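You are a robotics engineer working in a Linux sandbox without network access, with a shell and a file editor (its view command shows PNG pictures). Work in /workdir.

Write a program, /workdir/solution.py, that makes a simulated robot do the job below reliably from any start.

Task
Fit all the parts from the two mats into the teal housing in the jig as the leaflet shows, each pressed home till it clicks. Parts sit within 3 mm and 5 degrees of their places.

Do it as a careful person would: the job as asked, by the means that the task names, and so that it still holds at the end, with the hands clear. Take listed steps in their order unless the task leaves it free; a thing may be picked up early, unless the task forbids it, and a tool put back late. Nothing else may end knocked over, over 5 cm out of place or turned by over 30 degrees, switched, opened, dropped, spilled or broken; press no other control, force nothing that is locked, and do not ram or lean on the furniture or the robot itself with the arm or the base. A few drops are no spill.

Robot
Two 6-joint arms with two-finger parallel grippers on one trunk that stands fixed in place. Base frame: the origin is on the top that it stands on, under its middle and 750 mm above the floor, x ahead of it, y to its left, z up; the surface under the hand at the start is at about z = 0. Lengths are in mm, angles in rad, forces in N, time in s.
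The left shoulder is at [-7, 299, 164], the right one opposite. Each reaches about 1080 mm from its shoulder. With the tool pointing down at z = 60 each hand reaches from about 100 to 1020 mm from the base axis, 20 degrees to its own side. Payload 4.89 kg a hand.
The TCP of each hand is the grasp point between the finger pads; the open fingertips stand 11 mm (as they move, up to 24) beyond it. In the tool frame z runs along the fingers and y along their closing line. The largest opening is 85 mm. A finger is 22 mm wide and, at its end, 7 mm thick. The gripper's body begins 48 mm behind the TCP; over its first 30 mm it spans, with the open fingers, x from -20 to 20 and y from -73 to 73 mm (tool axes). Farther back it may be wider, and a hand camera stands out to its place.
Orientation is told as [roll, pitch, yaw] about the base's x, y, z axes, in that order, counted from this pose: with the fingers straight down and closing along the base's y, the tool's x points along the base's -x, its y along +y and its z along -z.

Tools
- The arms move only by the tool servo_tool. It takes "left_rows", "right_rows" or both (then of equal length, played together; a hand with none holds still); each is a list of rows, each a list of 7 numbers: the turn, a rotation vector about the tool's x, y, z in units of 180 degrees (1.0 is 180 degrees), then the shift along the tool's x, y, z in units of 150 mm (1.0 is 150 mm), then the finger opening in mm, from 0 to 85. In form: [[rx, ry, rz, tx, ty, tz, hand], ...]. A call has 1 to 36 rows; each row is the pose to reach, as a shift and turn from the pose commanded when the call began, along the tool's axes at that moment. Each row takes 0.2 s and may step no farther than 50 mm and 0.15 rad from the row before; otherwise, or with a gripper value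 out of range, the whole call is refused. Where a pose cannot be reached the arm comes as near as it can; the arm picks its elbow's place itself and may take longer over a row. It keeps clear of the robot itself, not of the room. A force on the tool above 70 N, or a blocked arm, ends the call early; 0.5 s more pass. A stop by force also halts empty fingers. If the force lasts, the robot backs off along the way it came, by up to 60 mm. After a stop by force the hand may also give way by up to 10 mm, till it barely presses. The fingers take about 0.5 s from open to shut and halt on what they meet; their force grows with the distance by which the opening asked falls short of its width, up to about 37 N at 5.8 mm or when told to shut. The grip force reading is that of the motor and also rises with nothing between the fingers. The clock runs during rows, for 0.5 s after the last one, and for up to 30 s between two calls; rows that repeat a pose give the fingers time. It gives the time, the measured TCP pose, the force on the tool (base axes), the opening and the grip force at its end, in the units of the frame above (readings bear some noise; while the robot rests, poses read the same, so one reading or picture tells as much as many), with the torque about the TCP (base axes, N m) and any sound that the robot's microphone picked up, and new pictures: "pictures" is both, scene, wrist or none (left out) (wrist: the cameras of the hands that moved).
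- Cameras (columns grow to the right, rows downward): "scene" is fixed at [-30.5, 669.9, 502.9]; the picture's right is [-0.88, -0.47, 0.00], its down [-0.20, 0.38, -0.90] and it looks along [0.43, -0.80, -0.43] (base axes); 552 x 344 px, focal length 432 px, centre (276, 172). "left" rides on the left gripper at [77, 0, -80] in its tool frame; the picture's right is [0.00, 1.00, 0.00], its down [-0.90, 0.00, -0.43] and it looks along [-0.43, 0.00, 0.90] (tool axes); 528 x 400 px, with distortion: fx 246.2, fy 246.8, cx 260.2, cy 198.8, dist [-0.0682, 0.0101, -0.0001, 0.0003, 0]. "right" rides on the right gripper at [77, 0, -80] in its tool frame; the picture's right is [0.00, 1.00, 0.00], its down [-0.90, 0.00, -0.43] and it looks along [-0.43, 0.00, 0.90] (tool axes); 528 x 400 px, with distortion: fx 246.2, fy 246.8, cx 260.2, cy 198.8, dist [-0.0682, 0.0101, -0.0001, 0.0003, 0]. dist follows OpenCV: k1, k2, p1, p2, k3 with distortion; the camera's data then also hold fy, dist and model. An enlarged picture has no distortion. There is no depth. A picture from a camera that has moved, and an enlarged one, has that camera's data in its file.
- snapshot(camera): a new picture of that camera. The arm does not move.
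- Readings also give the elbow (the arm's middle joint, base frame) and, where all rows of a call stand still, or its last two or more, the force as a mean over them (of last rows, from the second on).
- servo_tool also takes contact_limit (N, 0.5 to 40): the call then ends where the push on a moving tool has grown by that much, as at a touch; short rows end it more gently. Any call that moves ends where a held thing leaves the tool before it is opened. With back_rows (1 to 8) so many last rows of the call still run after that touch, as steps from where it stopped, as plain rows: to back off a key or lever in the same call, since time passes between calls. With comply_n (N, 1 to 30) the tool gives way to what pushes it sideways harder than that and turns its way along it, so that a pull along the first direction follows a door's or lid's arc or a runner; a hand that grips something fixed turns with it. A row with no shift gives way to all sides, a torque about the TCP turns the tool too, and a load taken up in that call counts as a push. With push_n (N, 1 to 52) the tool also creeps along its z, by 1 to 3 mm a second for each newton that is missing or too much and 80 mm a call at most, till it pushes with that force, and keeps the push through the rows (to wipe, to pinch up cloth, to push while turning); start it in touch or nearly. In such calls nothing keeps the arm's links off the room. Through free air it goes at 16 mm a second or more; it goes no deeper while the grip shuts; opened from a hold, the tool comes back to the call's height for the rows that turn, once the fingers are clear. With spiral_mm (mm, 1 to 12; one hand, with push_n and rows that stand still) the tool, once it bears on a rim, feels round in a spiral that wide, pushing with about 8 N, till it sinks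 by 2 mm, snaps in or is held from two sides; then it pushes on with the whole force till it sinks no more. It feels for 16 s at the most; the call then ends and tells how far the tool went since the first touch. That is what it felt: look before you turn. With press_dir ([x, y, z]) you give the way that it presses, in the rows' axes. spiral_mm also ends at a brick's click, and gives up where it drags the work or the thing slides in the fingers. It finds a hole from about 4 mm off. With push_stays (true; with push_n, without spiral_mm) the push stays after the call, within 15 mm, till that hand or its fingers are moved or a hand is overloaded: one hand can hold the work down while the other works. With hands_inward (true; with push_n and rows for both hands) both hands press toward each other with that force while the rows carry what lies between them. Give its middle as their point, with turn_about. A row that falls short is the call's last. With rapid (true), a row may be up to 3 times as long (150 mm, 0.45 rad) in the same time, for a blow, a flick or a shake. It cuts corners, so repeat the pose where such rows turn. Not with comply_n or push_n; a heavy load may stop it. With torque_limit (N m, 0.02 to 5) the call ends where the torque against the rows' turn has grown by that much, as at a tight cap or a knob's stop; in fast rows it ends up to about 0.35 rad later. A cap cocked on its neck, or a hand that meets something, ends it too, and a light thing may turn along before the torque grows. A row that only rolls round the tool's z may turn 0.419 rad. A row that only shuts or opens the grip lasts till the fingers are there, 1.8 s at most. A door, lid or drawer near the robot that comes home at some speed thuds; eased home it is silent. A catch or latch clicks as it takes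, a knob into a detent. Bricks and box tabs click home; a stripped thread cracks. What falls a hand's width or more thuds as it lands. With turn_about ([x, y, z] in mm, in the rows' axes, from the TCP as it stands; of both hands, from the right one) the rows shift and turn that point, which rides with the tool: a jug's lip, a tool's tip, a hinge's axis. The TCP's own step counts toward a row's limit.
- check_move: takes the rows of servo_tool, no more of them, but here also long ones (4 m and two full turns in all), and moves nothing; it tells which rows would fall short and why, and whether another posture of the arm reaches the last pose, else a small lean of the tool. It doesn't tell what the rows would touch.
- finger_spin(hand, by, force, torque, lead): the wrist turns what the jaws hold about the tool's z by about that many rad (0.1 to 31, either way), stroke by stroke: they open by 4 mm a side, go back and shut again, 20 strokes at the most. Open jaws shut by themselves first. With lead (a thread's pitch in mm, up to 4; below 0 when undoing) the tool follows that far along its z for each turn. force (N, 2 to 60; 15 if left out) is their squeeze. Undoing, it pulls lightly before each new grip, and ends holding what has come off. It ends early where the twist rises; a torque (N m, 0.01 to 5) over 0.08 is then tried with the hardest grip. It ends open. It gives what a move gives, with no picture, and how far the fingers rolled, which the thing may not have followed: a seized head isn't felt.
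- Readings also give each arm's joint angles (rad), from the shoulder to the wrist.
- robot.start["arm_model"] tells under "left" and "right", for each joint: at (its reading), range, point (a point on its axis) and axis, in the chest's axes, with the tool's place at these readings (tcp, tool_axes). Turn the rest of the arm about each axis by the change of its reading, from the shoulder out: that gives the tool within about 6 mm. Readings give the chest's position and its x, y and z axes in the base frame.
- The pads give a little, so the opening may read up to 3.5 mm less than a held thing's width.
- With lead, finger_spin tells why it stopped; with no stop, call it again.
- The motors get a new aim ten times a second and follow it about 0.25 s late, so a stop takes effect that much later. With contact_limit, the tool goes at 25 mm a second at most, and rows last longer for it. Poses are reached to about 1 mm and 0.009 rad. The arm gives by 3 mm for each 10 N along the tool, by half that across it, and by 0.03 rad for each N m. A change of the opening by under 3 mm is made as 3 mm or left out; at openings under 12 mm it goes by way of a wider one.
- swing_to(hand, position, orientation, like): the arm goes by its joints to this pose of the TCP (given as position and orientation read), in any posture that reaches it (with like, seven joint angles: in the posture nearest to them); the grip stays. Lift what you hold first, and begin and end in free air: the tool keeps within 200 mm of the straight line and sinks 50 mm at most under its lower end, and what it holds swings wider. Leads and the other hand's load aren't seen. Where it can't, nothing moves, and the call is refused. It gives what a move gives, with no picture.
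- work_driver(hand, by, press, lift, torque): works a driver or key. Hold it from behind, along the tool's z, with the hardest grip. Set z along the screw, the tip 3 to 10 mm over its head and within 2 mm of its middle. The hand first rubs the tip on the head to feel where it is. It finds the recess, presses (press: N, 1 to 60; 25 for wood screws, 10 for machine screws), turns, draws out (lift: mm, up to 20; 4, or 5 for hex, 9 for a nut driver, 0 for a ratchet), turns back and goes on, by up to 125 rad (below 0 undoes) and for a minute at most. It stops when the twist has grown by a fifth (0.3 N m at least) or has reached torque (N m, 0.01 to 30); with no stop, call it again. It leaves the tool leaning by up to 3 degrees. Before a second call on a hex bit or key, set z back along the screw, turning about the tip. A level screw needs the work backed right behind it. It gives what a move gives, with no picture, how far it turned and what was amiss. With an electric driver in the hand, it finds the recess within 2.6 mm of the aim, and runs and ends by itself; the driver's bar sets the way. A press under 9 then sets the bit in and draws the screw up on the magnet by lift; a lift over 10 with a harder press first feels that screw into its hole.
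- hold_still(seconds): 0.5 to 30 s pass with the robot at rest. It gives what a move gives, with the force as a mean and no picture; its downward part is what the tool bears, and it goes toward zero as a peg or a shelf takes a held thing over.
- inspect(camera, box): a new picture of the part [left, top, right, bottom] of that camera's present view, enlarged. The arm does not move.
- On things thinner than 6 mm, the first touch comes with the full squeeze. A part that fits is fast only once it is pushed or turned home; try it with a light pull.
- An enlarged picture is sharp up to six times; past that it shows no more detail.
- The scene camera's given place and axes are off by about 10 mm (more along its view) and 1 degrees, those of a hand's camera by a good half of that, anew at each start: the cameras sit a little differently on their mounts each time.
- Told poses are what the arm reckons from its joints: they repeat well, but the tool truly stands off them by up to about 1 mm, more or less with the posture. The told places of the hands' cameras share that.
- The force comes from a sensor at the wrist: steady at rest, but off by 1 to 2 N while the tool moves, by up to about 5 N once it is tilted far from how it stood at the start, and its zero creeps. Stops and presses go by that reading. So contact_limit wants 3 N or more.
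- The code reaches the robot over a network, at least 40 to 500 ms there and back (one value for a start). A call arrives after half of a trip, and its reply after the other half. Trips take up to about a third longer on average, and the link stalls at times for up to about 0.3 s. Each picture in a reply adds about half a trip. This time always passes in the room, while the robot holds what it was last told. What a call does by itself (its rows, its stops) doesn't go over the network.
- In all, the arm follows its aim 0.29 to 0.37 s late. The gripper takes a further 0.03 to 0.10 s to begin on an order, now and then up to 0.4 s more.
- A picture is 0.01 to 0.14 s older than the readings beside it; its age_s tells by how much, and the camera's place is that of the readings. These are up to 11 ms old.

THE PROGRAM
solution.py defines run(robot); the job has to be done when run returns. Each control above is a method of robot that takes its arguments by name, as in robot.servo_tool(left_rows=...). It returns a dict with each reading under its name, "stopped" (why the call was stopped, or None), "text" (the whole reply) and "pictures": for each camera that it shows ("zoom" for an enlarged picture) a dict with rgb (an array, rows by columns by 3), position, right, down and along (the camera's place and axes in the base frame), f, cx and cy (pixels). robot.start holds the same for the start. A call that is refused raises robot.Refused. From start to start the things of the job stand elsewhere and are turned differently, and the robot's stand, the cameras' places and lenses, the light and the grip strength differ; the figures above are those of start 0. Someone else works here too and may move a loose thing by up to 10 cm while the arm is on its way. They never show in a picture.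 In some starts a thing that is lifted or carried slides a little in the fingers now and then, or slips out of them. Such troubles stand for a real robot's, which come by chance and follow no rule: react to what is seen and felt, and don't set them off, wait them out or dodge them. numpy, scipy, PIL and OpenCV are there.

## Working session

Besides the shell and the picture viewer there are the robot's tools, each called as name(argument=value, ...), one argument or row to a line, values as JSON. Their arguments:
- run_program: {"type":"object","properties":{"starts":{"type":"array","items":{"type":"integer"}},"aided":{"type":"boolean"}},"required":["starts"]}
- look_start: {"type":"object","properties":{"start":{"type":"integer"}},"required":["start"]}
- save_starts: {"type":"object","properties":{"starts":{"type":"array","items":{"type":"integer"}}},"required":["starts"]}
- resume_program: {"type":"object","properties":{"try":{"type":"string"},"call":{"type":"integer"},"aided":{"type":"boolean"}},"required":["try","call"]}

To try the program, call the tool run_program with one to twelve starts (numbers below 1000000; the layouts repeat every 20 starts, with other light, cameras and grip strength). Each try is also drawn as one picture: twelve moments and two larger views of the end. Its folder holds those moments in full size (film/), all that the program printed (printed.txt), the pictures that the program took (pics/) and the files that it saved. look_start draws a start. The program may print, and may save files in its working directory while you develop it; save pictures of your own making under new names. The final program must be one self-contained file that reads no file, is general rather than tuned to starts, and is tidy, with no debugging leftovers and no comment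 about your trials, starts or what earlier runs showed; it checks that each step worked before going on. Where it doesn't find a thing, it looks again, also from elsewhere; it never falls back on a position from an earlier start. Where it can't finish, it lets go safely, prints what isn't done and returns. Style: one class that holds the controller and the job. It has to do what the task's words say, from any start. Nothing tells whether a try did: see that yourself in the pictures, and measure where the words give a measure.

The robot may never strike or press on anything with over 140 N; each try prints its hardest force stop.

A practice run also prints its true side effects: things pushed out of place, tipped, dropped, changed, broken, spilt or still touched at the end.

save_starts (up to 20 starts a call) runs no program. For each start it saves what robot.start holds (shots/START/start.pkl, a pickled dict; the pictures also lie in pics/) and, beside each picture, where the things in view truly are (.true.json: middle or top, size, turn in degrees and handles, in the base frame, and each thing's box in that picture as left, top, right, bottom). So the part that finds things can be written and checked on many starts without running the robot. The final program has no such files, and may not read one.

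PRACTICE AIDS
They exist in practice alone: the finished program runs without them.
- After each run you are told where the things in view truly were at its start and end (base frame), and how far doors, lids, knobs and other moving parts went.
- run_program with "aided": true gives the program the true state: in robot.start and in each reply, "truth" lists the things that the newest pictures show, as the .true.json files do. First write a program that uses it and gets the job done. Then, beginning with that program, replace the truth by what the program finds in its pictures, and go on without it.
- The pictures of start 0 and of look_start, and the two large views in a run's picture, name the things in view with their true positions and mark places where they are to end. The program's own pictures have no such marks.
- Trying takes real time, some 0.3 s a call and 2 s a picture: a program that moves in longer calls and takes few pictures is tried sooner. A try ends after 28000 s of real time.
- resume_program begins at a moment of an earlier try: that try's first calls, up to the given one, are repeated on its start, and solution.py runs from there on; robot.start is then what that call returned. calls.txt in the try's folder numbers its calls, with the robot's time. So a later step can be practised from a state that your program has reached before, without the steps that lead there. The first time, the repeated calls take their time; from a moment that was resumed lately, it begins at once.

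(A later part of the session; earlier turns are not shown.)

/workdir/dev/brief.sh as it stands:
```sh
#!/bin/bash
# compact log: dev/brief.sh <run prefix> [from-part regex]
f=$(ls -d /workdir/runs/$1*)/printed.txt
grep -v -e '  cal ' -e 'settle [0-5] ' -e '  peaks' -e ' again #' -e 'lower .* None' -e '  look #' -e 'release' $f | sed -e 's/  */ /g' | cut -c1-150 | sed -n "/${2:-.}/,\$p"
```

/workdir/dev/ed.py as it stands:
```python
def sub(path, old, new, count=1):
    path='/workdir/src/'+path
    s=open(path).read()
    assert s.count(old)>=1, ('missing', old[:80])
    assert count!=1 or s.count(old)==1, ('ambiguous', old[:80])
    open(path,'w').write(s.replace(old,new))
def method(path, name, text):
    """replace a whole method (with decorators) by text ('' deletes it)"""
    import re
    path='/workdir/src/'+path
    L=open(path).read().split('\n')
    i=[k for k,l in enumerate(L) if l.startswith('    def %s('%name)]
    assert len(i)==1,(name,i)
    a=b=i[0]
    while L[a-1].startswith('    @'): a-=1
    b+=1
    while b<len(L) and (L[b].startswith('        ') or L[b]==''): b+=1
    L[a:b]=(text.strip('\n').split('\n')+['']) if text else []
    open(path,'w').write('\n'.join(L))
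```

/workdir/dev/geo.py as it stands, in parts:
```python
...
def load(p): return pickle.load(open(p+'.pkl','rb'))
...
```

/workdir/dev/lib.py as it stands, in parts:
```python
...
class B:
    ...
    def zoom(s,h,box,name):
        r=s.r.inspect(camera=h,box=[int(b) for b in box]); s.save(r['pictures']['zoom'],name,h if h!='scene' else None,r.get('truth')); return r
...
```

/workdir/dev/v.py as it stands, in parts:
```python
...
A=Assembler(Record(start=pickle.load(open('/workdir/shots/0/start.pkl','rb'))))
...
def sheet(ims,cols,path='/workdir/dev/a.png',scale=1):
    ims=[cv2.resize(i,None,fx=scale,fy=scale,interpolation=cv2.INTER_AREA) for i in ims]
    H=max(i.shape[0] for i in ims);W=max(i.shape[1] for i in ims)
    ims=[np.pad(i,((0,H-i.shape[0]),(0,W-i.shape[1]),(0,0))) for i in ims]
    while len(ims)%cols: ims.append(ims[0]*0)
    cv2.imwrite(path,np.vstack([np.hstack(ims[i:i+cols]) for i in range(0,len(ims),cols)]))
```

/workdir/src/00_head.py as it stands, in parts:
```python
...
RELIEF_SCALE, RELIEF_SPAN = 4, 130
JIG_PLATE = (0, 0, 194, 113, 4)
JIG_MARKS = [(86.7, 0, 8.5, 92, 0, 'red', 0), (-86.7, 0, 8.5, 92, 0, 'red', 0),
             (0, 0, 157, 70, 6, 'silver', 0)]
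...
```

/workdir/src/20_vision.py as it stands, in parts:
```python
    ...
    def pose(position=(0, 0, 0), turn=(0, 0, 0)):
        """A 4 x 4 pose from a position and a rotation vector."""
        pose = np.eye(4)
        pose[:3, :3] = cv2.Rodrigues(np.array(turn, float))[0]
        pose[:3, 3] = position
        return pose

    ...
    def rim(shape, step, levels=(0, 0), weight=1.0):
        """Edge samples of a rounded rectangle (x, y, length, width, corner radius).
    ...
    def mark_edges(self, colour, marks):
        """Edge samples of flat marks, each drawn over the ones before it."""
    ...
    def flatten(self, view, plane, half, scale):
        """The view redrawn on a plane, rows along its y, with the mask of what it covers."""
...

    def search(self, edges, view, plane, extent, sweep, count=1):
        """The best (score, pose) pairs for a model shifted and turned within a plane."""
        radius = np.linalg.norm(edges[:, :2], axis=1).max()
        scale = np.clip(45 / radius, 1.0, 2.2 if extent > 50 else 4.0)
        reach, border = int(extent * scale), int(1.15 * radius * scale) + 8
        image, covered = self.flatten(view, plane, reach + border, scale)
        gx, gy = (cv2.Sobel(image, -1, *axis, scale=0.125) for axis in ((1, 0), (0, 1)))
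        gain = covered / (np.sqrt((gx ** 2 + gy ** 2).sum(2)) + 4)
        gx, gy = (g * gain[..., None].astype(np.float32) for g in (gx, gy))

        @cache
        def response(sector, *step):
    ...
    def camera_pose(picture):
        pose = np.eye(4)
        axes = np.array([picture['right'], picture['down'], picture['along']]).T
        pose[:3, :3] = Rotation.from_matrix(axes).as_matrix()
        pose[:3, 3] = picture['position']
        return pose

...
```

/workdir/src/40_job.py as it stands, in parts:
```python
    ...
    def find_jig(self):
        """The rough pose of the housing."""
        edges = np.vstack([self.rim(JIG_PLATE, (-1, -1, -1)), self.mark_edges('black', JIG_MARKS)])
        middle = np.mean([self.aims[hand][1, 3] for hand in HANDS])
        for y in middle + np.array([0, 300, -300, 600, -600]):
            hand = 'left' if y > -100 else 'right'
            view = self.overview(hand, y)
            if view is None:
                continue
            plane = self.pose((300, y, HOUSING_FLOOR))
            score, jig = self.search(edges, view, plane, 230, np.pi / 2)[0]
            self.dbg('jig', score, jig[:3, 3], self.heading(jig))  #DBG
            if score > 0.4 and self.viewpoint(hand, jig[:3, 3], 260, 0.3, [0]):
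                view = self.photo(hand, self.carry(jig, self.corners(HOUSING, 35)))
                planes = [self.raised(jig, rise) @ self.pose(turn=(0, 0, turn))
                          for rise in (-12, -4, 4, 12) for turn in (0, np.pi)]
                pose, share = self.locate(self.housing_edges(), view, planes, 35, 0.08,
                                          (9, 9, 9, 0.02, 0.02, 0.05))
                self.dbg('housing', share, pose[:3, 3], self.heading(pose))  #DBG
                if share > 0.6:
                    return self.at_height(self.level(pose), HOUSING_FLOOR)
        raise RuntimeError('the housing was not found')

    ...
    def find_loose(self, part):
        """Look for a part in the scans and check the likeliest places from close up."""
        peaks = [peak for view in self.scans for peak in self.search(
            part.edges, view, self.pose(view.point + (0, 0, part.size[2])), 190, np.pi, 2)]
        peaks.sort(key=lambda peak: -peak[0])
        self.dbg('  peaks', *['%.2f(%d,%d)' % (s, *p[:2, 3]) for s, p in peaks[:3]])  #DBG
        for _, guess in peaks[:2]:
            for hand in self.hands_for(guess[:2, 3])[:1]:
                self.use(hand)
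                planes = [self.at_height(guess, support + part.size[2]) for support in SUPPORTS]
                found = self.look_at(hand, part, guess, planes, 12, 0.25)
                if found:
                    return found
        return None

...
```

run_program(
  starts=[0],
)

```text
start 0: the program ran to its end; ended at 1207 s after 818 calls; force stops 0; side effects: none; picture: runs/019_start0/film.png
truly, at the start (base frame, mm): main camera middle [362.0, 87.0, 15.0], turned -91.0 degrees; wide-angle camera middle [362.0, 141.0, 14.0], turned -91.0 degrees; earpiece speaker middle [363.0, 193.0, 14.0], turned -91.0 degrees; selfie camera middle [363.0, 241.0, 14.0], turned -91.0 degrees; headphone socket middle [285.0, 244.0, 14.0], turned -91.0 degrees; mainboard middle [388.0, -229.0, 13.0], turned -88.0 degrees; battery pack middle [274.0, 98.0, 14.0], turned -91.0 degrees; side key module middle [304.0, -264.0, 13.0], turned -88.0 degrees; aerial module middle [306.0, -312.0, 13.0], turned -88.0 degrees; buzzer motor middle [178.0, 145.0, 13.0], turned -91.0 degrees; loudspeaker middle [178.0, 89.0, 14.0], turned -91.0 degrees; charging board middle [198.0, -237.0, 14.0], turned -88.0 degrees; card reader middle [391.0, -296.0, 12.0], turned -88.0 degrees; shield can middle [393.0, -350.0, 12.0], turned -88.0 degrees; charging coil middle [285.0, 182.0, 12.0], turned -91.0 degrees; link board middle [292.0, -217.0, 12.0], turned -88.0 degrees
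truly, at the end (base frame, mm): main camera middle [375.0, -46.0, 15.0], turned -90.0 degrees; wide-angle camera middle [354.0, -46.0, 15.0], turned -90.0 degrees; earpiece speaker middle [380.0, -69.0, 14.0], turned -90.0 degrees; selfie camera middle [380.0, -87.0, 14.0], turned -91.0 degrees; headphone socket middle [378.0, -99.0, 14.0], turned -90.0 degrees; mainboard middle [354.0, -81.0, 13.0], turned -90.0 degrees; battery pack middle [301.0, -62.0, 14.0], turned -90.0 degrees; side key module middle [319.0, -98.0, 13.0], turned -91.0 degrees; aerial module middle [281.0, -98.0, 13.0], turned -89.0 degrees; buzzer motor middle [255.0, -45.0, 14.0], turned -90.0 degrees; loudspeaker middle [239.0, -48.0, 14.0], turned -90.0 degrees; charging board middle [245.0, -85.0, 14.0], turned -89.0 degrees; card reader middle [354.0, -69.0, 17.0], turned -90.0 degrees; shield can middle [354.0, -86.0, 17.0], turned -89.0 degrees; charging coil middle [303.0, -62.0, 18.0], turned -90.0 degrees; link board middle [301.0, -98.0, 17.0], turned -91.0 degrees
.2 -0.1] [1.3, 0.6, 0.5]
  look #108 c720 1.00 [300.69 -96.91  18.16] deg[-0.7  0.9 -1. ]
  lies [1.26 0.06 1.65] deg[-0.7  0.8 -1. ] miss 1.66
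  poke [ 0.   0.  23.6] 0.00 0
  slid [-0.76 -0.14 -0.  ] deg[ 0.1 -0.1 -0.2] [1.3 0.8 3.4] 
  look #109 c729 0.70 [300.08 -98.4   18.6 ] deg[1.  1.7 0.1]
  lies [ 0.65 -1.43  2.09] deg[1.  1.6 0.1] miss 1.65
  poke [ 0.   0.  23.6] 0.00 0
   settle 1 [0.45 0.12 0.09]
  press 1.7:0 1.4:2 1.1:6 0.9:10 -0.1:11snap c738
  look #110 c742 0.98 [299.92 -97.55  17.02] deg[-0.7  0.9 -1.3]
  lies [ 0.49 -0.58  0.51] deg[-0.7  0.9 -1.3] miss 1.84
RESULT link board True
== short cover 1082.00 c742
  peaks 0.94(207,-317) 0.58(177,214) 0.58(384,-227)
  look #111 c748 1.00 [ 207.01 -317.9    12.65] deg[ 0.1 -2.6  2.3]
  again #112 c751 1.00 [ 206.77 -317.62   13.31] deg[ 0.9 -0.4  2.4]
  both [ 206.84 -317.9    12.81] 11.61 [ 6.16 -2.12 42.52] 0.63 grasp [ 0.    0.   20.12] 19.30
   settle 0 [0.31 0.23 0.28]
  grip 19.20 21.00 [-0.8, -0.4, 0.6]
  inhand #113 c758 0.83 [-0.52  1.45  0.67] deg[0.7 3.6 0. ]
  lower 6.31 None
   settle 1 [-0.06  0.03  0.13]
  release [-0.09  0.03  6.43] deg[ 0.1 -0.2  0.2] [-0.8, -0.7, 0.7]
  look #114 c765 1.00 [376.65 -80.23  20.02] deg[ 1.5  0.2 -0.2]
  lies [ 0.07 -0.09  1.81] deg[ 1.5  0.2 -0.1] miss 0.16
  poke [ 0.   0.  23.6] 0.00 0
   settle 0 [-0.13 -0.04 -0.11]
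  press 2.6:0 1.6:3 1.5:4 1.3:7 0.9:12 0.8:14 -0.1:17snap c775
  look #115 c779 1.00 [377.3  -80.52  18.65] deg[ 1.4  0.3 -0.1]
  lies [ 0.72 -0.39  0.44] deg[ 1.3  0.2 -0.1] miss 0.85
RESULT short cover True
== long cover 1141.00 c779
  peaks 0.87(177,223) 0.51(385,-217) 0.50(205,-309)
  look #116 c786 0.99 [178.06 223.9   12.51] deg[ 0.6  1.8 -0.5]
  again #117 c789 1.00 [178.05 223.85  12.64] deg[ 0.3  0.7 -0.4]
  both [178.   223.88  12.7 ] 11.50 [ 3.77 12.51 -8.27] 0.99 grasp [ 0.    0.   14.17] 62.00
   settle 0 [-0.3   0.25  0.25]
  grip 61.90 21.60 [1.2, 0.7, 0.4]
  inhand #118 c796 0.97 [0.39 0.36 0.82] deg[ 3.2 -0.   0.2]
  lower 8.66 None
   settle 0 [-0.06 -0.01  0.29]
  release [-0.08 -0.01  8.95] deg[ 0.  -0.   0.1] [0.9, 0.4, 0.5]
  look #119 c802 0.96 [238.52 -70.25  19.98] deg[ 0.6  2.  -0.5]
  lies [ 0.56 -0.74  1.41] deg[ 0.6  2.  -0.5] miss 1.19
  poke [ 0.   0.  23.6] 0.00 0
   settle 0 [ 0.19  0.02 -0.07]
  press 2.7:-0 1.5:2 1.3:6 1.1:8 1.2:14 0.9:16 0.3:18snap c812
  look #120 c816 1.00 [238.03 -70.17  18.53] deg[ 0.4  0.1 -0.4]
  lies [ 0.07 -0.65 -0.04] deg[ 0.4  0.1 -0.5] miss 0.81
RESULT long cover True
```

```bash
cd /workdir; dev/brief.sh 019
```

```text
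jig 0.41 [321. -63.95 11.5 ] 0.00
housing 1.00 [318.18 -67.11 19.94] -0.01
 offsets [ -2.69 -11.03 6.59] [ 4.68 1.21 -7.52 0.64] [307.16 -69.46 11.88] [0.07 1.01 7.95] 0.25 0.22
 ! c31 stopped in row 12 (right hand): the force on the tool changed by as much as {}
 touch [299.6 -61.8 35.4] 1.00
 offsets [ -2.7 -11.08 6.65] [ 4.6 1.23 -7.57 0.74] [307.15 -69.46 11.8 ] [0.07 1. 8. ] 0.25 0.21
 offsets [ 2.05 -1.1 -5.41] [ 3.06 6.58 -0.21 0.45] [306.89 -70.05 11.76] [1.12 1.12 6.07] 0.26 0.21
 ! c58 stopped in row 14 (left hand): the force on the tool changed by as much as {}
 touch [299.4 -62.3 35.2] 1.10
 offsets [ 2.06 -1.18 -5.28] [ 2.96 6.53 -0.1 0.58] [306.89 -70.03 11.6 ] [1.08 1.12 5.96] 0.26 0.24
mat [271.18 164.15 3. ]
mat [ 298.84 -299.81 3. ]
== charging board 115.10 c83
 both [ 197.35 -236.52 14.25] 10.85 [ -3.73 -13.85 41.02] 0.51 grasp [ 0. 0. 19.7] 28.00
 grip 28.10 23.30 [-0.2, -0.2, 0.6]
 inhand #29 c99 0.73 [-0.53 1.03 0.65] deg[-1.3 2.2 -0.2]
 lies [0.35 0.1 1.22] deg[-0.1 0. 0.9] miss 0.75
 poke [ 7.35 0. 24.98] 0.15 0
 press 2.5:0 1.4:2 1.2:5 1.0:8 0.8:10 -0.5:12snap c117
 lies [-0.27 -0.08 -0.01] deg[ 0.8 -1.1 0.9] miss 0.67
RESULT charging board True
== mainboard 178.20 c121
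 both [ 387.63 -227.9 14.8 ] 11.30 [-2.52 1.54 43.9 ] 0.96 grasp [ 0. 0. 19.8] 26.00
 grip 25.90 20.90 [0.4, 1.2, 1.2]
 inhand #34 c139 0.90 [-0.3 -1.12 -0.3 ] deg[-0.2 -0.4 -0.3]
 lies [0.04 0.17 1.32] deg[-0.2 -0.1 0.6] miss 0.40
 poke [ 0. 0. 23.6] 0.00 0
 press 1.9:0 1.6:3 1.5:6 1.2:11 1.1:15 0.0:15snap c159
 lies [0.21 0.46 0.04] deg[-0.1 -0.1 0.4] miss 0.68
RESULT mainboard True
== wide-angle camera 248.90 c163
 both [360.99 141.31 17.31] 11.01 [-22.57 -12.76 -11.52] 0.90 grasp [ 0. 0. 20.25] 14.00
 grip 13.90 22.50 [-0.7, 0.1, 0.1]
 inhand #39 c181 0.76 [-0.91 1.3 0.1 ] deg[-1.6 1.3 0.1]
 lies [-0.03 -0.1 1.32] deg[ 0.6 -0.5 -0.2] miss 0.14
 poke [ 0. 0. 23.6] 0.00 0
 press 2.6:-0 1.1:3 0.9:5 0.8:8 -0.1:11snap c197
 lies [ 0.24 -0.25 0.35] deg[ 0.5 -0.8 -0.2] miss 0.38
RESULT wide-angle camera True
== main camera 309.40 c201
 both [360.56 87.37 18.32] 11.12 [ 4.89 1.84 -13.57] 0.88 grasp [ 0. 0. 20.15] 18.00
 grip 18.00 21.10 [-0.6, -0.2, 0.2]
 inhand #44 c216 0.80 [-0.39 -0.42 0.04] deg[ 0.2 -0.2 0. ]
 lies [ 0.29 -0.99 1.32] deg[ 0.7 0.4 -0.7] miss 1.17
 poke [ 0. 0. 23.6] 0.00 0
 press 2.6:-1 1.2:2 1.1:5 1.0:8 0.8:13 0.7:15 0.7:20 -0.2:21snap c236
 lies [ 0.27 -0.46 0.3 ] deg[ 0.8 0.5 -0.5] miss 0.64
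RESULT main camera True
== earpiece 360.40 c240
 both [361.33 193.37 16.53] 11.53 [12.37 15.94 -8.96] 0.90 grasp [ 0. 0. 20.22] 10.00
 grip 10.00 23.50 [-0.6, -0.3, -0.1]
 inhand #49 c253 0.69 [-0.57 1.38 0.04] deg[ 1.5 6.1 -0.2]
 settle 7 [ 0.15 -0.24 -0.28]
 lies [ 0.51 -0.09 2.02] deg[ 0.6 -0.7 -0.2] miss 0.55
 poke [-2. -3.53 25.8 ] 0.30 0
 press 2.8:-0 1.4:2 1.1:4 0.9:7 -0.3:8snap c276
 lies [ 0.62 -0.12 0.96] deg[ 1.3 -2.5 -0.2] miss 0.67
RESULT earpiece True
== selfie camera 411.90 c280
 both [362.03 241.05 15.55] 10.55 [ -4.21 -27.71 -14.71] 0.86 grasp [-6. 0. 20.26] 11.00
 grip 10.80 21.00 [-0.5, -0.7, 0.5]
 inhand #55 c304 0.77 [ 0.07 -0.84 0.16] deg[-1.5 -1.2 0.2]
 lies [ 0.88 -0.19 1.27] deg[-0.6 -0.2 -0.2] miss 0.93
 poke [-0.36 0. 26.04] 0.45 0
 press 2.4:0 1.2:3 1.0:5 0.4:8 0.2:12 0.2:14 0.1:17 -0.0:21 -0.0:24 -0.1:29 c327
 lies [-0.15 -0.3 1.85] deg[ 0.1 0.4 -0.3] miss 0.38
 poke [ 0.36 0. 26.04] 0.45 0
 slid [ 0.18 -0.19 0.2 ] deg[ 0.1 0.4 -0.1] [-0.6 0.4 4.1] 
 poke [ 0.36 0. 26.04] 0.45 0
 press 2.3:0 1.4:2 1.0:6 1.0:8 -0.3:11snap c349
 lies [ 0.32 -0.27 0.41] deg[ 0.2 0.4 -1.1] miss 0.57
RESULT selfie camera True
== headphone socket 545.60 c353
 both [284.05 243.94 15.74] 10.74 [ 1.1 -12.89 -12.47] 0.84 grasp [ 0. 0. 20.13] 8.00
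 grip 7.90 32.10 [-0.3, -1.1, 0.4]
 inhand #61 c366 0.60 [ 0.27 -0.81 0.25] deg[-2. -1.1 0.1]
 lies [ 0.79 -0.78 1.06] deg[-0.1 0.4 0.1] miss 1.13
 poke [ 0. 3.53 25.8 ] 0.30 0
 press 2.1:0 1.6:2 1.3:5 1.1:8 1.0:11 0.8:16 0.5:19 -0.3:21snap c385
 lies [ 0.52 -0.43 0.2 ] deg[ 0.7 -0.7 -0. ] miss 0.68
RESULT headphone socket True
== buzzer 592.30 c389
 both [176.93 145.31 15.35] 10.75 [-35.05 2.41 -13.72] 0.61 grasp [ 0. 0. 20.22] 10.00
 grip 10.00 22.20 [-0.5, -0.3, 0.7]
 inhand #66 c404 0.72 [-1.16 1.21 0.09] deg[-3. -0. -0.5]
 lies [ 0.42 -0.62 0.99] deg[ 0.6 -0.8 0.2] miss 0.78
 poke [ 0. 0. 23.6] 0.00 0
 press 2.4:0 1.1:2 0.9:6 0.8:8 0.7:11 -0.4:15snap c421
 lies [ 0.71 -0.53 -0.05] deg[ 0.7 -0.9 0.2] miss 0.92
RESULT buzzer True
== loudspeaker 637.20 c425
 both [176.51 89.41 15.91] 10.91 [ 4.87 23.76 -12.53] 0.72 grasp [ 0. 0. 20.2] 16.00
 grip 16.10 22.70 [-0.5, -0.5, 0.6]
 inhand #71 c440 0.68 [-0.69 1.22 0.04] deg[ 1.5 0.6 -0.2]
 lies [ 0.71 -0.6 1.68] deg[ 0.5 -0.8 0.1] miss 0.97
 poke [ 0. 0. 23.6] 0.00 0
 press 2.6:-0 1.3:2 1.1:6 0.9:8 -0.0:11snap c456
 lies [ 0.58 -0.39 0.56] deg[ 0.5 -0.8 0.1] miss 0.73
RESULT loudspeaker True
== aerial 681.40 c460
 both [ 305.11 -311.51 14.31] 11.31 [26.8 -3.41 42.62] 0.98 grasp [ 0. 4. 19.27] 33.00
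 grip 32.90 20.30 [0.1, 0.3, 0.8]
 inhand #76 c478 0.79 [-0.17 -1.28 0.26] deg[0.5 2.6 0. ]
 lies [ 0.58 -0.41 1.54] deg[-1.2 -0.3 0.9] miss 0.95
 poke [ 0. 0. 23.6] 0.00 0
 press 2.9:0 1.8:3 1.7:6 1.4:12 1.1:16 0.4:15snap c497
 lies [ 0.39 -0.55 0.42] deg[ 0.7 -0.4 0.7] miss 0.88
RESULT aerial True
== side key 753.00 c501
 both [ 303.02 -263.67 14.37] 11.37 [ 4.93 -3.18 42.64] 0.85 grasp [ 0. 4. 19.16] 34.00
 grip 34.00 20.20 [1.0, 0.8, 0.8]
 inhand #81 c514 0.69 [-0.14 -0.78 1.1 ] deg[0.4 5.4 0.1]
 lies [-0.26 -0.14 1.63] deg[-1.2 -0. -1. ] miss 0.57
 poke [ 0. 0. 23.6] 0.00 0
 press 2.0:1 1.8:3 1.5:9 1.3:11 0.3:11snap c531
 lies [-0.16 -0.14 -0.3 ] deg[ 1.4 -1.9 -1. ] miss 0.53
RESULT side key True
== shield can 801.80 c535
 both [ 392.75 -349.89 14.04] 11.24 [ 5.18 -0.08 44.53] 0.98 grasp [ 0. 0. 20.3] 12.00
 grip 12.00 23.80 [0.8, 0.7, 0.8]
 inhand #86 c549 0.80 [0.06 0.16 0.11] deg[ 1.1 1.6 -1.4]
 lies [-0.24 0.57 1.37] deg[-1.2 1.3 0.6] miss 0.72
 poke [ 0. 0. 23.6] 0.00 0
 press 2.0:-0 1.3:2 1.1:5 1.0:7 0.7:12 -0.3:14snap c569
 lies [0.07 0.19 1.55] deg[-0.8 2.8 0.8] miss 0.35
RESULT shield can True
== card reader 851.20 c573
 both [ 390.77 -296.02 13.58] 10.58 [ 1.18 7.35 43.82] 0.86 grasp [-2. 0. 20.18] 17.00
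 grip 17.20 21.80 [0.9, 0.3, 0.4]
 inhand #91 c586 0.76 [-0.15 0.3 0.17] deg[-0. 1.8 0.6]
 lies [-0.18 0.12 1.13] deg[ 0.4 -0. -0.2] miss 0.26
 poke [ 0. 0. 23.6] 0.00 0
 press 2.7:0 1.1:1 0.0:3snap c601
 lies [-0.05 0.3 0.11] deg[ 0.7 0.1 -0.1] miss 0.32
RESULT card reader True
== battery 888.00 c605
 both [272.44 98.49 16.15] 10.55 [ 1.15 -3.33 -12.69] 0.93 grasp [-0. -4. 11.12] 73.00
 grip 72.80 20.80 [-0.9, -0.5, 1.2]
 inhand #96 c621 0.91 [-0.81 1.59 -0.5 ] deg[ 0.1 -0.1 0.1]
 settle 6 [-0.05 0.01 0.09]
 lies [-0.15 0.13 0.85] deg[ 0.2 -0.5 0.4] miss 0.52
 poke [ 0. 0. 23.6] 0.00 0
 press 2.6:-0 1.1:1 1.0:5 0.9:8 0.9:9 0.7:15 0.7:17 -0.4:20snap c644
 lies [ 0.23 -0.01 -0.21] deg[ 0.1 -0.5 0.3] miss 0.43
RESULT battery True
== charging coil 954.50 c648
 both [283.46 182.34 12.51] 11.01 [ 14.75 1.85 -14.89] 0.80 grasp [ 0. 0. 17.81] 44.00
 grip 43.90 20.70 [-0.8, -0.5, 0.6]
 inhand #101 c665 0.73 [-0.92 1.37 0.27] deg[ 0.7 1.2 -0.6]
 lies [ 0.67 -0.09 0.75] deg[ 1.1 0.1 -1.7] miss 1.48
 poke [ 0. 0. 23.7] 0.00 24
 slid [0.3 0.15 0.4 ] deg[-0.1 -0.1 0. ] [-0.5 -2.2 3. ] 
 lies [0.32 0.32 0.67] deg[ 0.6 1. -0.3] miss 0.62
 poke [ 0. 0. 23.6] 0.00 0
 press 1.7:0 1.2:2 0.9:5 0.7:7 -0.4:10snap c690
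 lies [ 0.73 -0.29 -0.42] deg[ 0.9 0.5 -0.2] miss 0.90
RESULT charging coil True
== link board 1012.70 c694
 both [ 291.45 -215.97 12.1 ] 10.90 [ 0.8 -1.07 43.54] 0.98 grasp [ 0. 0. 20.18] 9.00
 grip 8.80 27.80 [0.9, 0.7, 0.2]
 inhand #107 c713 0.82 [0.03 0.09 0.06] deg[ 6.3 -1.2 0.1]
 lies [1.26 0.06 1.65] deg[-0.7 0.8 -1. ] miss 1.66
 poke [ 0. 0. 23.6] 0.00 0
 slid [-0.76 -0.14 -0. ] deg[ 0.1 -0.1 -0.2] [1.3 0.8 3.4] 
 lies [ 0.65 -1.43 2.09] deg[1. 1.6 0.1] miss 1.65
 poke [ 0. 0. 23.6] 0.00 0
 press 1.7:0 1.4:2 1.1:6 0.9:10 -0.1:11snap c738
 lies [ 0.49 -0.58 0.51] deg[-0.7 0.9 -1.3] miss 1.84
RESULT link board True
== short cover 1082.00 c742
 both [ 206.84 -317.9 12.81] 11.61 [ 6.16 -2.12 42.52] 0.63 grasp [ 0. 0. 20.12] 19.30
 grip 19.20 21.00 [-0.8, -0.4, 0.6]
 inhand #113 c758 0.83 [-0.52 1.45 0.67] deg[0.7 3.6 0. ]
 lies [ 0.07 -0.09 1.81] deg[ 1.5 0.2 -0.1] miss 0.16
 poke [ 0. 0. 23.6] 0.00 0
 press 2.6:0 1.6:3 1.5:4 1.3:7 0.9:12 0.8:14 -0.1:17snap c775
 lies [ 0.72 -0.39 0.44] deg[ 1.3 0.2 -0.1] miss 0.85
RESULT short cover True
== long cover 1141.00 c779
 both [178. 223.88 12.7 ] 11.50 [ 3.77 12.51 -8.27] 0.99 grasp [ 0. 0. 14.17] 62.00
 grip 61.90 21.60 [1.2, 0.7, 0.4]
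 inhand #118 c796 0.97 [0.39 0.36 0.82] deg[ 3.2 -0. 0.2]
 lies [ 0.56 -0.74 1.41] deg[ 0.6 2. -0.5] miss 1.19
 poke [ 0. 0. 23.6] 0.00 0
 press 2.7:-0 1.5:2 1.3:6 1.1:8 1.2:14 0.9:16 0.3:18snap c812
 lies [ 0.07 -0.65 -0.04] deg[ 0.4 0.1 -0.5] miss 0.81
RESULT long cover True
```

View /workdir/runs/019_start0/film.png

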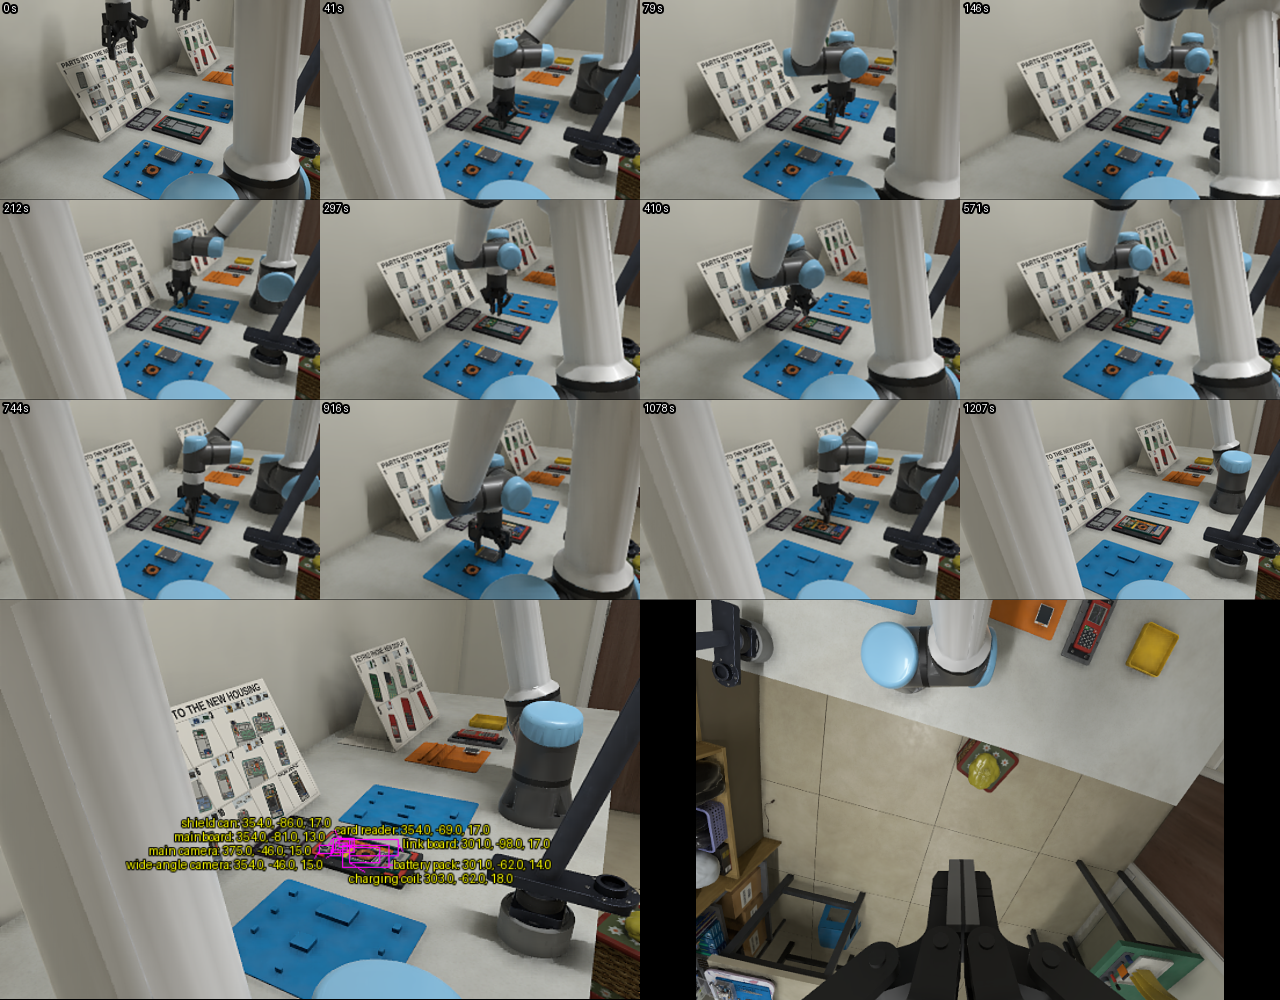

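run_program(
  starts=[1,2,3,10],
)

```text
start 1: the program crashed; ended at 92 s after 29 calls; force stops 0; side effects: none; picture: runs/020_start1/film.png
truly, at the start (base frame, mm): main camera middle [416.0, 91.0, 15.0], turned -92.0 degrees; wide-angle camera middle [418.0, 145.0, 14.0], turned -92.0 degrees; earpiece speaker middle [419.0, 197.0, 14.0], turned -92.0 degrees; selfie camera middle [421.0, 245.0, 14.0], turned -92.0 degrees; headphone socket middle [343.0, 249.0, 14.0], turned -92.0 degrees; mainboard middle [416.0, -244.0, 13.0], turned -89.0 degrees; battery pack middle [328.0, 104.0, 14.0], turned -92.0 degrees; side key module middle [331.0, -279.0, 13.0], turned -89.0 degrees; aerial module middle [332.0, -327.0, 13.0], turned -89.0 degrees; buzzer motor middle [234.0, 153.0, 13.0], turned -92.0 degrees; loudspeaker middle [232.0, 97.0, 14.0], turned -92.0 degrees; charging board middle [226.0, -249.0, 14.0], turned -89.0 degrees; card reader middle [418.0, -312.0, 12.0], turned -89.0 degrees; shield can middle [419.0, -366.0, 12.0], turned -89.0 degrees; charging coil middle [341.0, 188.0, 12.0], turned -92.0 degrees; link board middle [320.0, -231.0, 12.0], turned -89.0 degrees
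truly, at the end (base frame, mm): earpiece speaker middle [419.0, 197.0, 14.0], turned -92.0 degrees; selfie camera middle [421.0, 245.0, 14.0], turned -92.0 degrees; mainboard middle [416.0, -244.0, 13.0], turned -89.0 degrees; side key module middle [331.0, -279.0, 13.0], turned -89.0 degrees; aerial module middle [332.0, -327.0, 13.0], turned -89.0 degrees; card reader middle [418.0, -312.0, 12.0], turned -89.0 degrees; shield can middle [419.0, -366.0, 12.0], turned -89.0 degrees; short cover plate middle [235.0, -331.0, 12.0], turned -89.0 degrees; phone cover middle [288.0, -850.0, 22.0], turned -90.0 degrees; display bezel middle [313.0, -850.0, 22.0], turned -90.0 degrees; cracked display middle [315.0, -850.0, 22.0], turned -90.0 degrees; keypad middle [262.0, -850.0, 23.0], turned -90.0 degrees; spare display middle [273.0, -725.0, 13.0], turned -90.0 degrees; parts mat middle [328.0, -680.0, 6.0], turned -90.0 degrees; leaflet middle [567.0, -850.0, 133.0], turned -90.0 degrees; scrap tray middle [298.0, -1040.0, 11.0], turned -90.0 degrees
jig 0.26 [311.  -76.7  11.5] 0.00
jig 0.30 [299.  -70.7  11.5] 0.00
jig 0.13 [ 325.  -327.7   11.5] -1.57
jig 0.13 [151.  284.3  11.5] -1.14
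jig 0.15 [ 305.  -750.7   11.5] -1.57
Traceback (most recent call last):
  File "solution.py", line 1060, in run
    Assembler(robot).run()
    ~~~~~~~~~~~~~~~~~~~~^^
  File "solution.py", line 981, in run
    rough = self.find_jig()
  File "solution.py", line 679, in find_jig
    raise RuntimeError('the housing was not found')
RuntimeError: the housing was not found

start 2: the program crashed; ended at 67 s after 26 calls; force stops 0; side effects: none; picture: runs/020_start2/film.png
truly, at the start (base frame, mm): main camera middle [414.0, 160.0, 15.0], turned -80.0 degrees; wide-angle camera middle [405.0, 213.0, 14.0], turned -80.0 degrees; earpiece speaker middle [396.0, 265.0, 14.0], turned -80.0 degrees; selfie camera middle [388.0, 312.0, 14.0], turned -80.0 degrees; mainboard middle [351.0, -163.0, 13.0], turned -82.0 degrees; battery pack middle [325.0, 155.0, 14.0], turned -80.0 degrees; side key module middle [270.0, -206.0, 13.0], turned -82.0 degrees; aerial module middle [276.0, -254.0, 13.0], turned -82.0 degrees; buzzer motor middle [223.0, 185.0, 13.0], turned -80.0 degrees; loudspeaker middle [232.0, 130.0, 14.0], turned -80.0 degrees; card reader middle [360.0, -231.0, 12.0], turned -82.0 degrees; shield can middle [367.0, -284.0, 12.0], turned -82.0 degrees; charging coil middle [321.0, 240.0, 12.0], turned -80.0 degrees; link board middle [254.0, -160.0, 12.0], turned -82.0 degrees; long cover plate middle [210.0, 262.0, 12.0], turned -80.0 degrees; leaflet middle [614.0, -20.0, 133.0], turned -90.0 degrees
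truly, at the end (base frame, mm): main camera middle [414.0, 160.0, 15.0], turned -80.0 degrees; wide-angle camera middle [405.0, 213.0, 14.0], turned -80.0 degrees; earpiece speaker middle [396.0, 265.0, 14.0], turned -80.0 degrees; selfie camera middle [388.0, 312.0, 14.0], turned -80.0 degrees; mainboard middle [351.0, -163.0, 13.0], turned -82.0 degrees; battery pack middle [325.0, 155.0, 14.0], turned -80.0 degrees; side key module middle [270.0, -206.0, 13.0], turned -82.0 degrees; aerial module middle [276.0, -254.0, 13.0], turned -82.0 degrees; buzzer motor middle [223.0, 185.0, 13.0], turned -80.0 degrees; card reader middle [360.0, -231.0, 12.0], turned -82.0 degrees; shield can middle [367.0, -284.0, 12.0], turned -82.0 degrees; charging coil middle [321.0, 240.0, 12.0], turned -80.0 degrees; link board middle [254.0, -160.0, 12.0], turned -82.0 degrees; short cover plate middle [180.0, -269.0, 12.0], turned -82.0 degrees; long cover plate middle [210.0, 262.0, 12.0], turned -80.0 degrees; spare display middle [273.0, -675.0, 13.0], turned -90.0 degrees
jig 0.24 [301.   43.5  11.5] -1.57
jig 0.32 [303.   -8.5  11.5] -0.02
jig 0.18 [ 297.  -167.5   11.5] 1.57
jig 0.18 [137.  635.5  11.5] -0.02
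jig 0.19 [ 295.  -697.5   11.5] -1.57
Traceback (most recent call last):
  File "solution.py", line 1060, in run
    Assembler(robot).run()
    ~~~~~~~~~~~~~~~~~~~~^^
  File "solution.py", line 981, in run
    rough = self.find_jig()
  File "solution.py", line 679, in find_jig
    raise RuntimeError('the housing was not found')
RuntimeError: the housing was not found

start 3: the program crashed; ended at 81 s after 29 calls; force stops 0; side effects: none; picture: runs/020_start3/film.png
truly, at the start (base frame, mm): main camera middle [390.0, 18.0, 15.0], turned -95.0 degrees; wide-angle camera middle [395.0, 71.0, 14.0], turned -95.0 degrees; earpiece speaker middle [400.0, 123.0, 14.0], turned -95.0 degrees; selfie camera middle [404.0, 171.0, 14.0], turned -95.0 degrees; headphone socket middle [327.0, 180.0, 14.0], turned -95.0 degrees; mainboard middle [386.0, -297.0, 13.0], turned -100.0 degrees; battery pack middle [303.0, 36.0, 14.0], turned -95.0 degrees; side key module middle [296.0, -313.0, 13.0], turned -100.0 degrees; aerial module middle [287.0, -361.0, 13.0], turned -100.0 degrees; buzzer motor middle [212.0, 90.0, 13.0], turned -95.0 degrees; loudspeaker middle [207.0, 35.0, 14.0], turned -95.0 degrees; charging board middle [199.0, -264.0, 14.0], turned -100.0 degrees; card reader middle [374.0, -364.0, 12.0], turned -100.0 degrees; shield can middle [365.0, -417.0, 12.0], turned -100.0 degrees; charging coil middle [321.0, 118.0, 12.0], turned -95.0 degrees; link board middle [295.0, -264.0, 12.0], turned -100.0 degrees
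truly, at the end (base frame, mm): main camera middle [390.0, 18.0, 15.0], turned -95.0 degrees; wide-angle camera middle [395.0, 71.0, 14.0], turned -95.0 degrees; earpiece speaker middle [400.0, 123.0, 14.0], turned -95.0 degrees; selfie camera middle [404.0, 171.0, 14.0], turned -95.0 degrees; headphone socket middle [327.0, 180.0, 14.0], turned -95.0 degrees; mainboard middle [386.0, -297.0, 13.0], turned -100.0 degrees; battery pack middle [303.0, 36.0, 14.0], turned -95.0 degrees; side key module middle [296.0, -313.0, 13.0], turned -100.0 degrees; aerial module middle [287.0, -361.0, 13.0], turned -100.0 degrees; buzzer motor middle [212.0, 90.0, 13.0], turned -95.0 degrees; loudspeaker middle [207.0, 35.0, 14.0], turned -95.0 degrees; charging board middle [199.0, -264.0, 14.0], turned -100.0 degrees; card reader middle [374.0, -364.0, 12.0], turned -100.0 degrees; shield can middle [365.0, -417.0, 12.0], turned -100.0 degrees; charging coil middle [321.0, 118.0, 12.0], turned -95.0 degrees; link board middle [295.0, -264.0, 12.0], turned -100.0 degrees
jig 0.31 [ 310.   -129.85   11.5 ] 0.00
jig 0.29 [ 306.   -119.85   11.5 ] 0.00
jig 0.19 [ 281.   -797.85   11.5 ] -1.57
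jig 0.16 [455.    56.15  11.5 ] 1.53
jig 0.20 [  292.   -1013.85    11.5 ] 1.57
Traceback (most recent call last):
  File "solution.py", line 1060, in run
    Assembler(robot).run()
    ~~~~~~~~~~~~~~~~~~~~^^
  File "solution.py", line 981, in run
    rough = self.find_jig()
  File "solution.py", line 679, in find_jig
    raise RuntimeError('the housing was not found')
RuntimeError: the housing was not found

start 10: the program crashed; ended at 80 s after 29 calls; force stops 0; side effects: none; picture: runs/020_start10/film.png
truly, at the start (base frame, mm): main camera middle [360.0, 50.0, 15.0], turned -78.0 degrees; mainboard middle [387.0, -283.0, 13.0], turned -74.0 degrees; battery pack middle [272.0, 41.0, 14.0], turned -78.0 degrees; side key module middle [313.0, -338.0, 13.0], turned -74.0 degrees; aerial module middle [327.0, -384.0, 13.0], turned -74.0 degrees; loudspeaker middle [180.0, 11.0, 14.0], turned -78.0 degrees; charging board middle [205.0, -336.0, 14.0], turned -74.0 degrees; card reader middle [406.0, -348.0, 12.0], turned -74.0 degrees; shield can middle [421.0, -400.0, 12.0], turned -74.0 degrees; charging coil middle [264.0, 125.0, 12.0], turned -78.0 degrees; link board middle [290.0, -294.0, 12.0], turned -74.0 degrees; short cover plate middle [233.0, -413.0, 12.0], turned -74.0 degrees; long cover plate middle [152.0, 142.0, 12.0], turned -78.0 degrees; leaflet middle [614.0, -120.0, 133.0], turned -90.0 degrees; scuffed housing middle [473.0, -120.0, 5.0], turned 3.0 degrees; teal housing middle [308.0, -120.0, 15.0], turned -90.0 degrees
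truly, at the end (base frame, mm): main camera middle [360.0, 50.0, 15.0], turned -78.0 degrees; mainboard middle [387.0, -283.0, 13.0], turned -74.0 degrees; battery pack middle [272.0, 41.0, 14.0], turned -78.0 degrees; side key module middle [313.0, -338.0, 13.0], turned -74.0 degrees; aerial module middle [327.0, -384.0, 13.0], turned -74.0 degrees; loudspeaker middle [180.0, 11.0, 14.0], turned -78.0 degrees; card reader middle [406.0, -348.0, 12.0], turned -74.0 degrees; shield can middle [421.0, -400.0, 12.0], turned -74.0 degrees; charging coil middle [264.0, 125.0, 12.0], turned -78.0 degrees; link board middle [290.0, -294.0, 12.0], turned -74.0 degrees; short cover plate middle [233.0, -413.0, 12.0], turned -74.0 degrees; long cover plate middle [152.0, 142.0, 12.0], turned -78.0 degrees; phone cover middle [288.0, -900.0, 22.0], turned -90.0 degrees; display bezel middle [313.0, -900.0, 22.0], turned -90.0 degrees; cracked display middle [315.0, -900.0, 22.0], turned -90.0 degrees; keypad middle [262.0, -900.0, 23.0], turned -90.0 degrees
jig 0.28 [ 313.   -114.45   11.5 ] 0.00
jig 0.26 [ 312.   -122.45   11.5 ] 0.00
jig 0.18 [ 286.   -776.45   11.5 ] -1.55
jig 0.13 [120.   275.55  11.5 ] -1.35
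jig 0.21 [ 306.   -999.45   11.5 ] -1.57
Traceback (most recent call last):
  File "solution.py", line 1060, in run
    Assembler(robot).run()
    ~~~~~~~~~~~~~~~~~~~~^^
  File "solution.py", line 981, in run
    rough = self.find_jig()
  File "solution.py", line 679, in find_jig
    raise RuntimeError('the housing was not found')
RuntimeError: the housing was not found
```

```bash
cd /workdir; cat > dev/sum.sh <<'EOF'
#!/bin/bash
# events only: dev/sum.sh <run prefixes>
for p in "$@"; do for d in /workdir/runs/$p*; do echo "### $d $(grep -c 'RESULT.*True' $d/printed.txt) ok"
awk '/^==/{part=$0} /RESULT.*False|^    !|slid|Error|Traceback|^mat|not done|^jig|^housing|offsets/{ if (part!=last) print part; last=part; print }' $d/printed.txt | sed -e 's/  */ /g' | cut -c1-120; done; done
EOF
chmod +x dev/sum.sh; dev/sum.sh 02[0-3]
```

```text
### /workdir/runs/020_start1 0 ok
jig 0.26 [311. -76.7 11.5] 0.00
jig 0.30 [299. -70.7 11.5] 0.00
jig 0.13 [ 325. -327.7 11.5] -1.57
jig 0.13 [151. 284.3 11.5] -1.14
jig 0.15 [ 305. -750.7 11.5] -1.57
Traceback (most recent call last):
RuntimeError: the housing was not found
### /workdir/runs/020_start10 0 ok
jig 0.28 [ 313. -114.45 11.5 ] 0.00
jig 0.26 [ 312. -122.45 11.5 ] 0.00
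jig 0.18 [ 286. -776.45 11.5 ] -1.55
jig 0.13 [120. 275.55 11.5 ] -1.35
jig 0.21 [ 306. -999.45 11.5 ] -1.57
Traceback (most recent call last):
RuntimeError: the housing was not found
### /workdir/runs/020_start2 0 ok
jig 0.24 [301. 43.5 11.5] -1.57
jig 0.32 [303. -8.5 11.5] -0.02
jig 0.18 [ 297. -167.5 11.5] 1.57
jig 0.18 [137. 635.5 11.5] -0.02
jig 0.19 [ 295. -697.5 11.5] -1.57
Traceback (most recent call last):
RuntimeError: the housing was not found
### /workdir/runs/020_start3 0 ok
jig 0.31 [ 310. -129.85 11.5 ] 0.00
jig 0.29 [ 306. -119.85 11.5 ] 0.00
jig 0.19 [ 281. -797.85 11.5 ] -1.57
jig 0.16 [455. 56.15 11.5 ] 1.53
jig 0.20 [ 292. -1013.85 11.5 ] 1.57
Traceback (most recent call last):
RuntimeError: the housing was not found
```

```bash
cd /workdir && cat > dev/jig.py <<'EOF'
exec(open('/workdir/dev/v.py').read())
def pv(f):
    c=json.load(open(f[:-4]+'.json')); rgb=cv2.imread(f)[...,::-1].copy()
    return Record(hand='left',camera=A.camera_pose(c),focal=c['f'],centre=np.array([c['cx'],c['cy']])-.5,rgb=rgb,image=cv2.GaussianBlur(rgb.astype(np.float32),(0,0),.7))
if __name__=='__main__':
    ims=[]
    for n,y in ((1,-70),(2,-20),(3,-120),(10,-120)):
        v=pv(sorted(glob.glob(f'/workdir/runs/020_start{n}/pics/*zoom.png'))[1])
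        im,_=A.flatten(v,A.pose((308,y,11.5)),300,2.4); im=im[110:-110].astype(np.uint8)[...,::-1].copy()
        for (x,yy,l,w,*_) in [JIG_PLATE]+JIG_MARKS:
            cv2.rectangle(im,(int(300+2.4*(x-l/2)),int(190+2.4*(yy-w/2))),(int(300+2.4*(x+l/2)),int(190+2.4*(yy+w/2))),(0,255,255),1)
        ims.append(im)
    sheet(ims,2)
EOF
python3 dev/jig.py
```

```text
(no output)
```

View /workdir/dev/a.png

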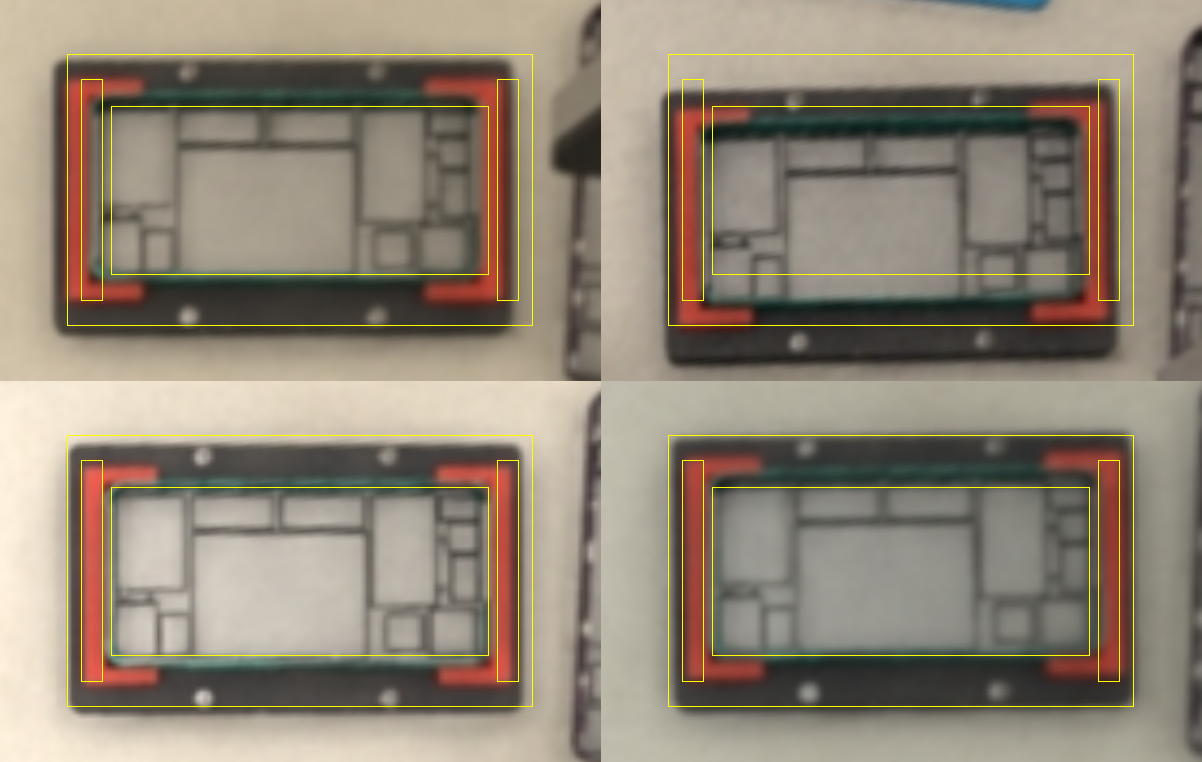

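```bash
cd /workdir && python3 - <<'EOF'
exec(open('/workdir/dev/ed.py').read())
sub('20_vision.py',"def search(self, edges, view, plane, extent, sweep, count=1):","def search(self, edges, view, plane, extent, sweep, count=1, finest=4.0):")
sub('20_vision.py',"scale = np.clip(45 / radius, 1.0, 2.2 if extent > 50 else 4.0)","scale = min(max(45 / radius, 1.0), finest)")
sub('40_job.py',"190, np.pi, 2)]","190, np.pi, 2, 2.2)]")
sub('40_job.py',"self.search(edges, view, plane, 230, np.pi / 2)[0]","self.search(edges, view, plane, 230, np.pi / 2, finest=0.5)[0]")
sub('00_head.py',"JIG_PLATE = (0, 0, 194, 113, 4)","JIG_PLATE = (0, 0, 192, 114, 4)")
sub('00_head.py',"[(86.7, 0, 8.5, 92, 0, 'red', 0), (-86.7, 0, 8.5, 92, 0, 'red', 0),","[(86, 0, 8.5, 92, 0, 'red', 0), (-86, 0, 8.5, 92, 0, 'red', 0),")
EOF
python3 - <<'EOF'
__name__='x'
exec(open('/workdir/dev/jig.py').read())
edges = np.vstack([A.rim(JIG_PLATE, (-1, -1, -1)), A.mark_edges('black', JIG_MARKS)])
for n in (1,2,3,10):
    out=[]
    for f in sorted(glob.glob(f'/workdir/runs/020_start{n}/pics/*zoom.png')):
        v=pv(f); s,p=A.search(edges,v,A.pose((300,v.camera[1,3],11.5)),230,np.pi/2,finest=.5)[0]
        out.append('%.2f(%d,%d)'%(s,*p[:2,3]))
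    print(n,*out)
EOF
```

```text
1 0.36(310,-75) 0.37(300,-68) 0.17(302,-730) 0.19(152,290) 0.20(306,-751)
2 0.30(298,43) 0.38(304,-8) 0.23(300,-166) 0.20(138,637) 0.25(296,-698)
3 0.37(310,-131) 0.33(478,-120) 0.25(306,-798) 0.21(454,64) 0.25(292,-1012)
10 0.31(314,-114) 0.37(310,-121) 0.23(286,-776) 0.19(122,275) 0.26(306,-997)
```

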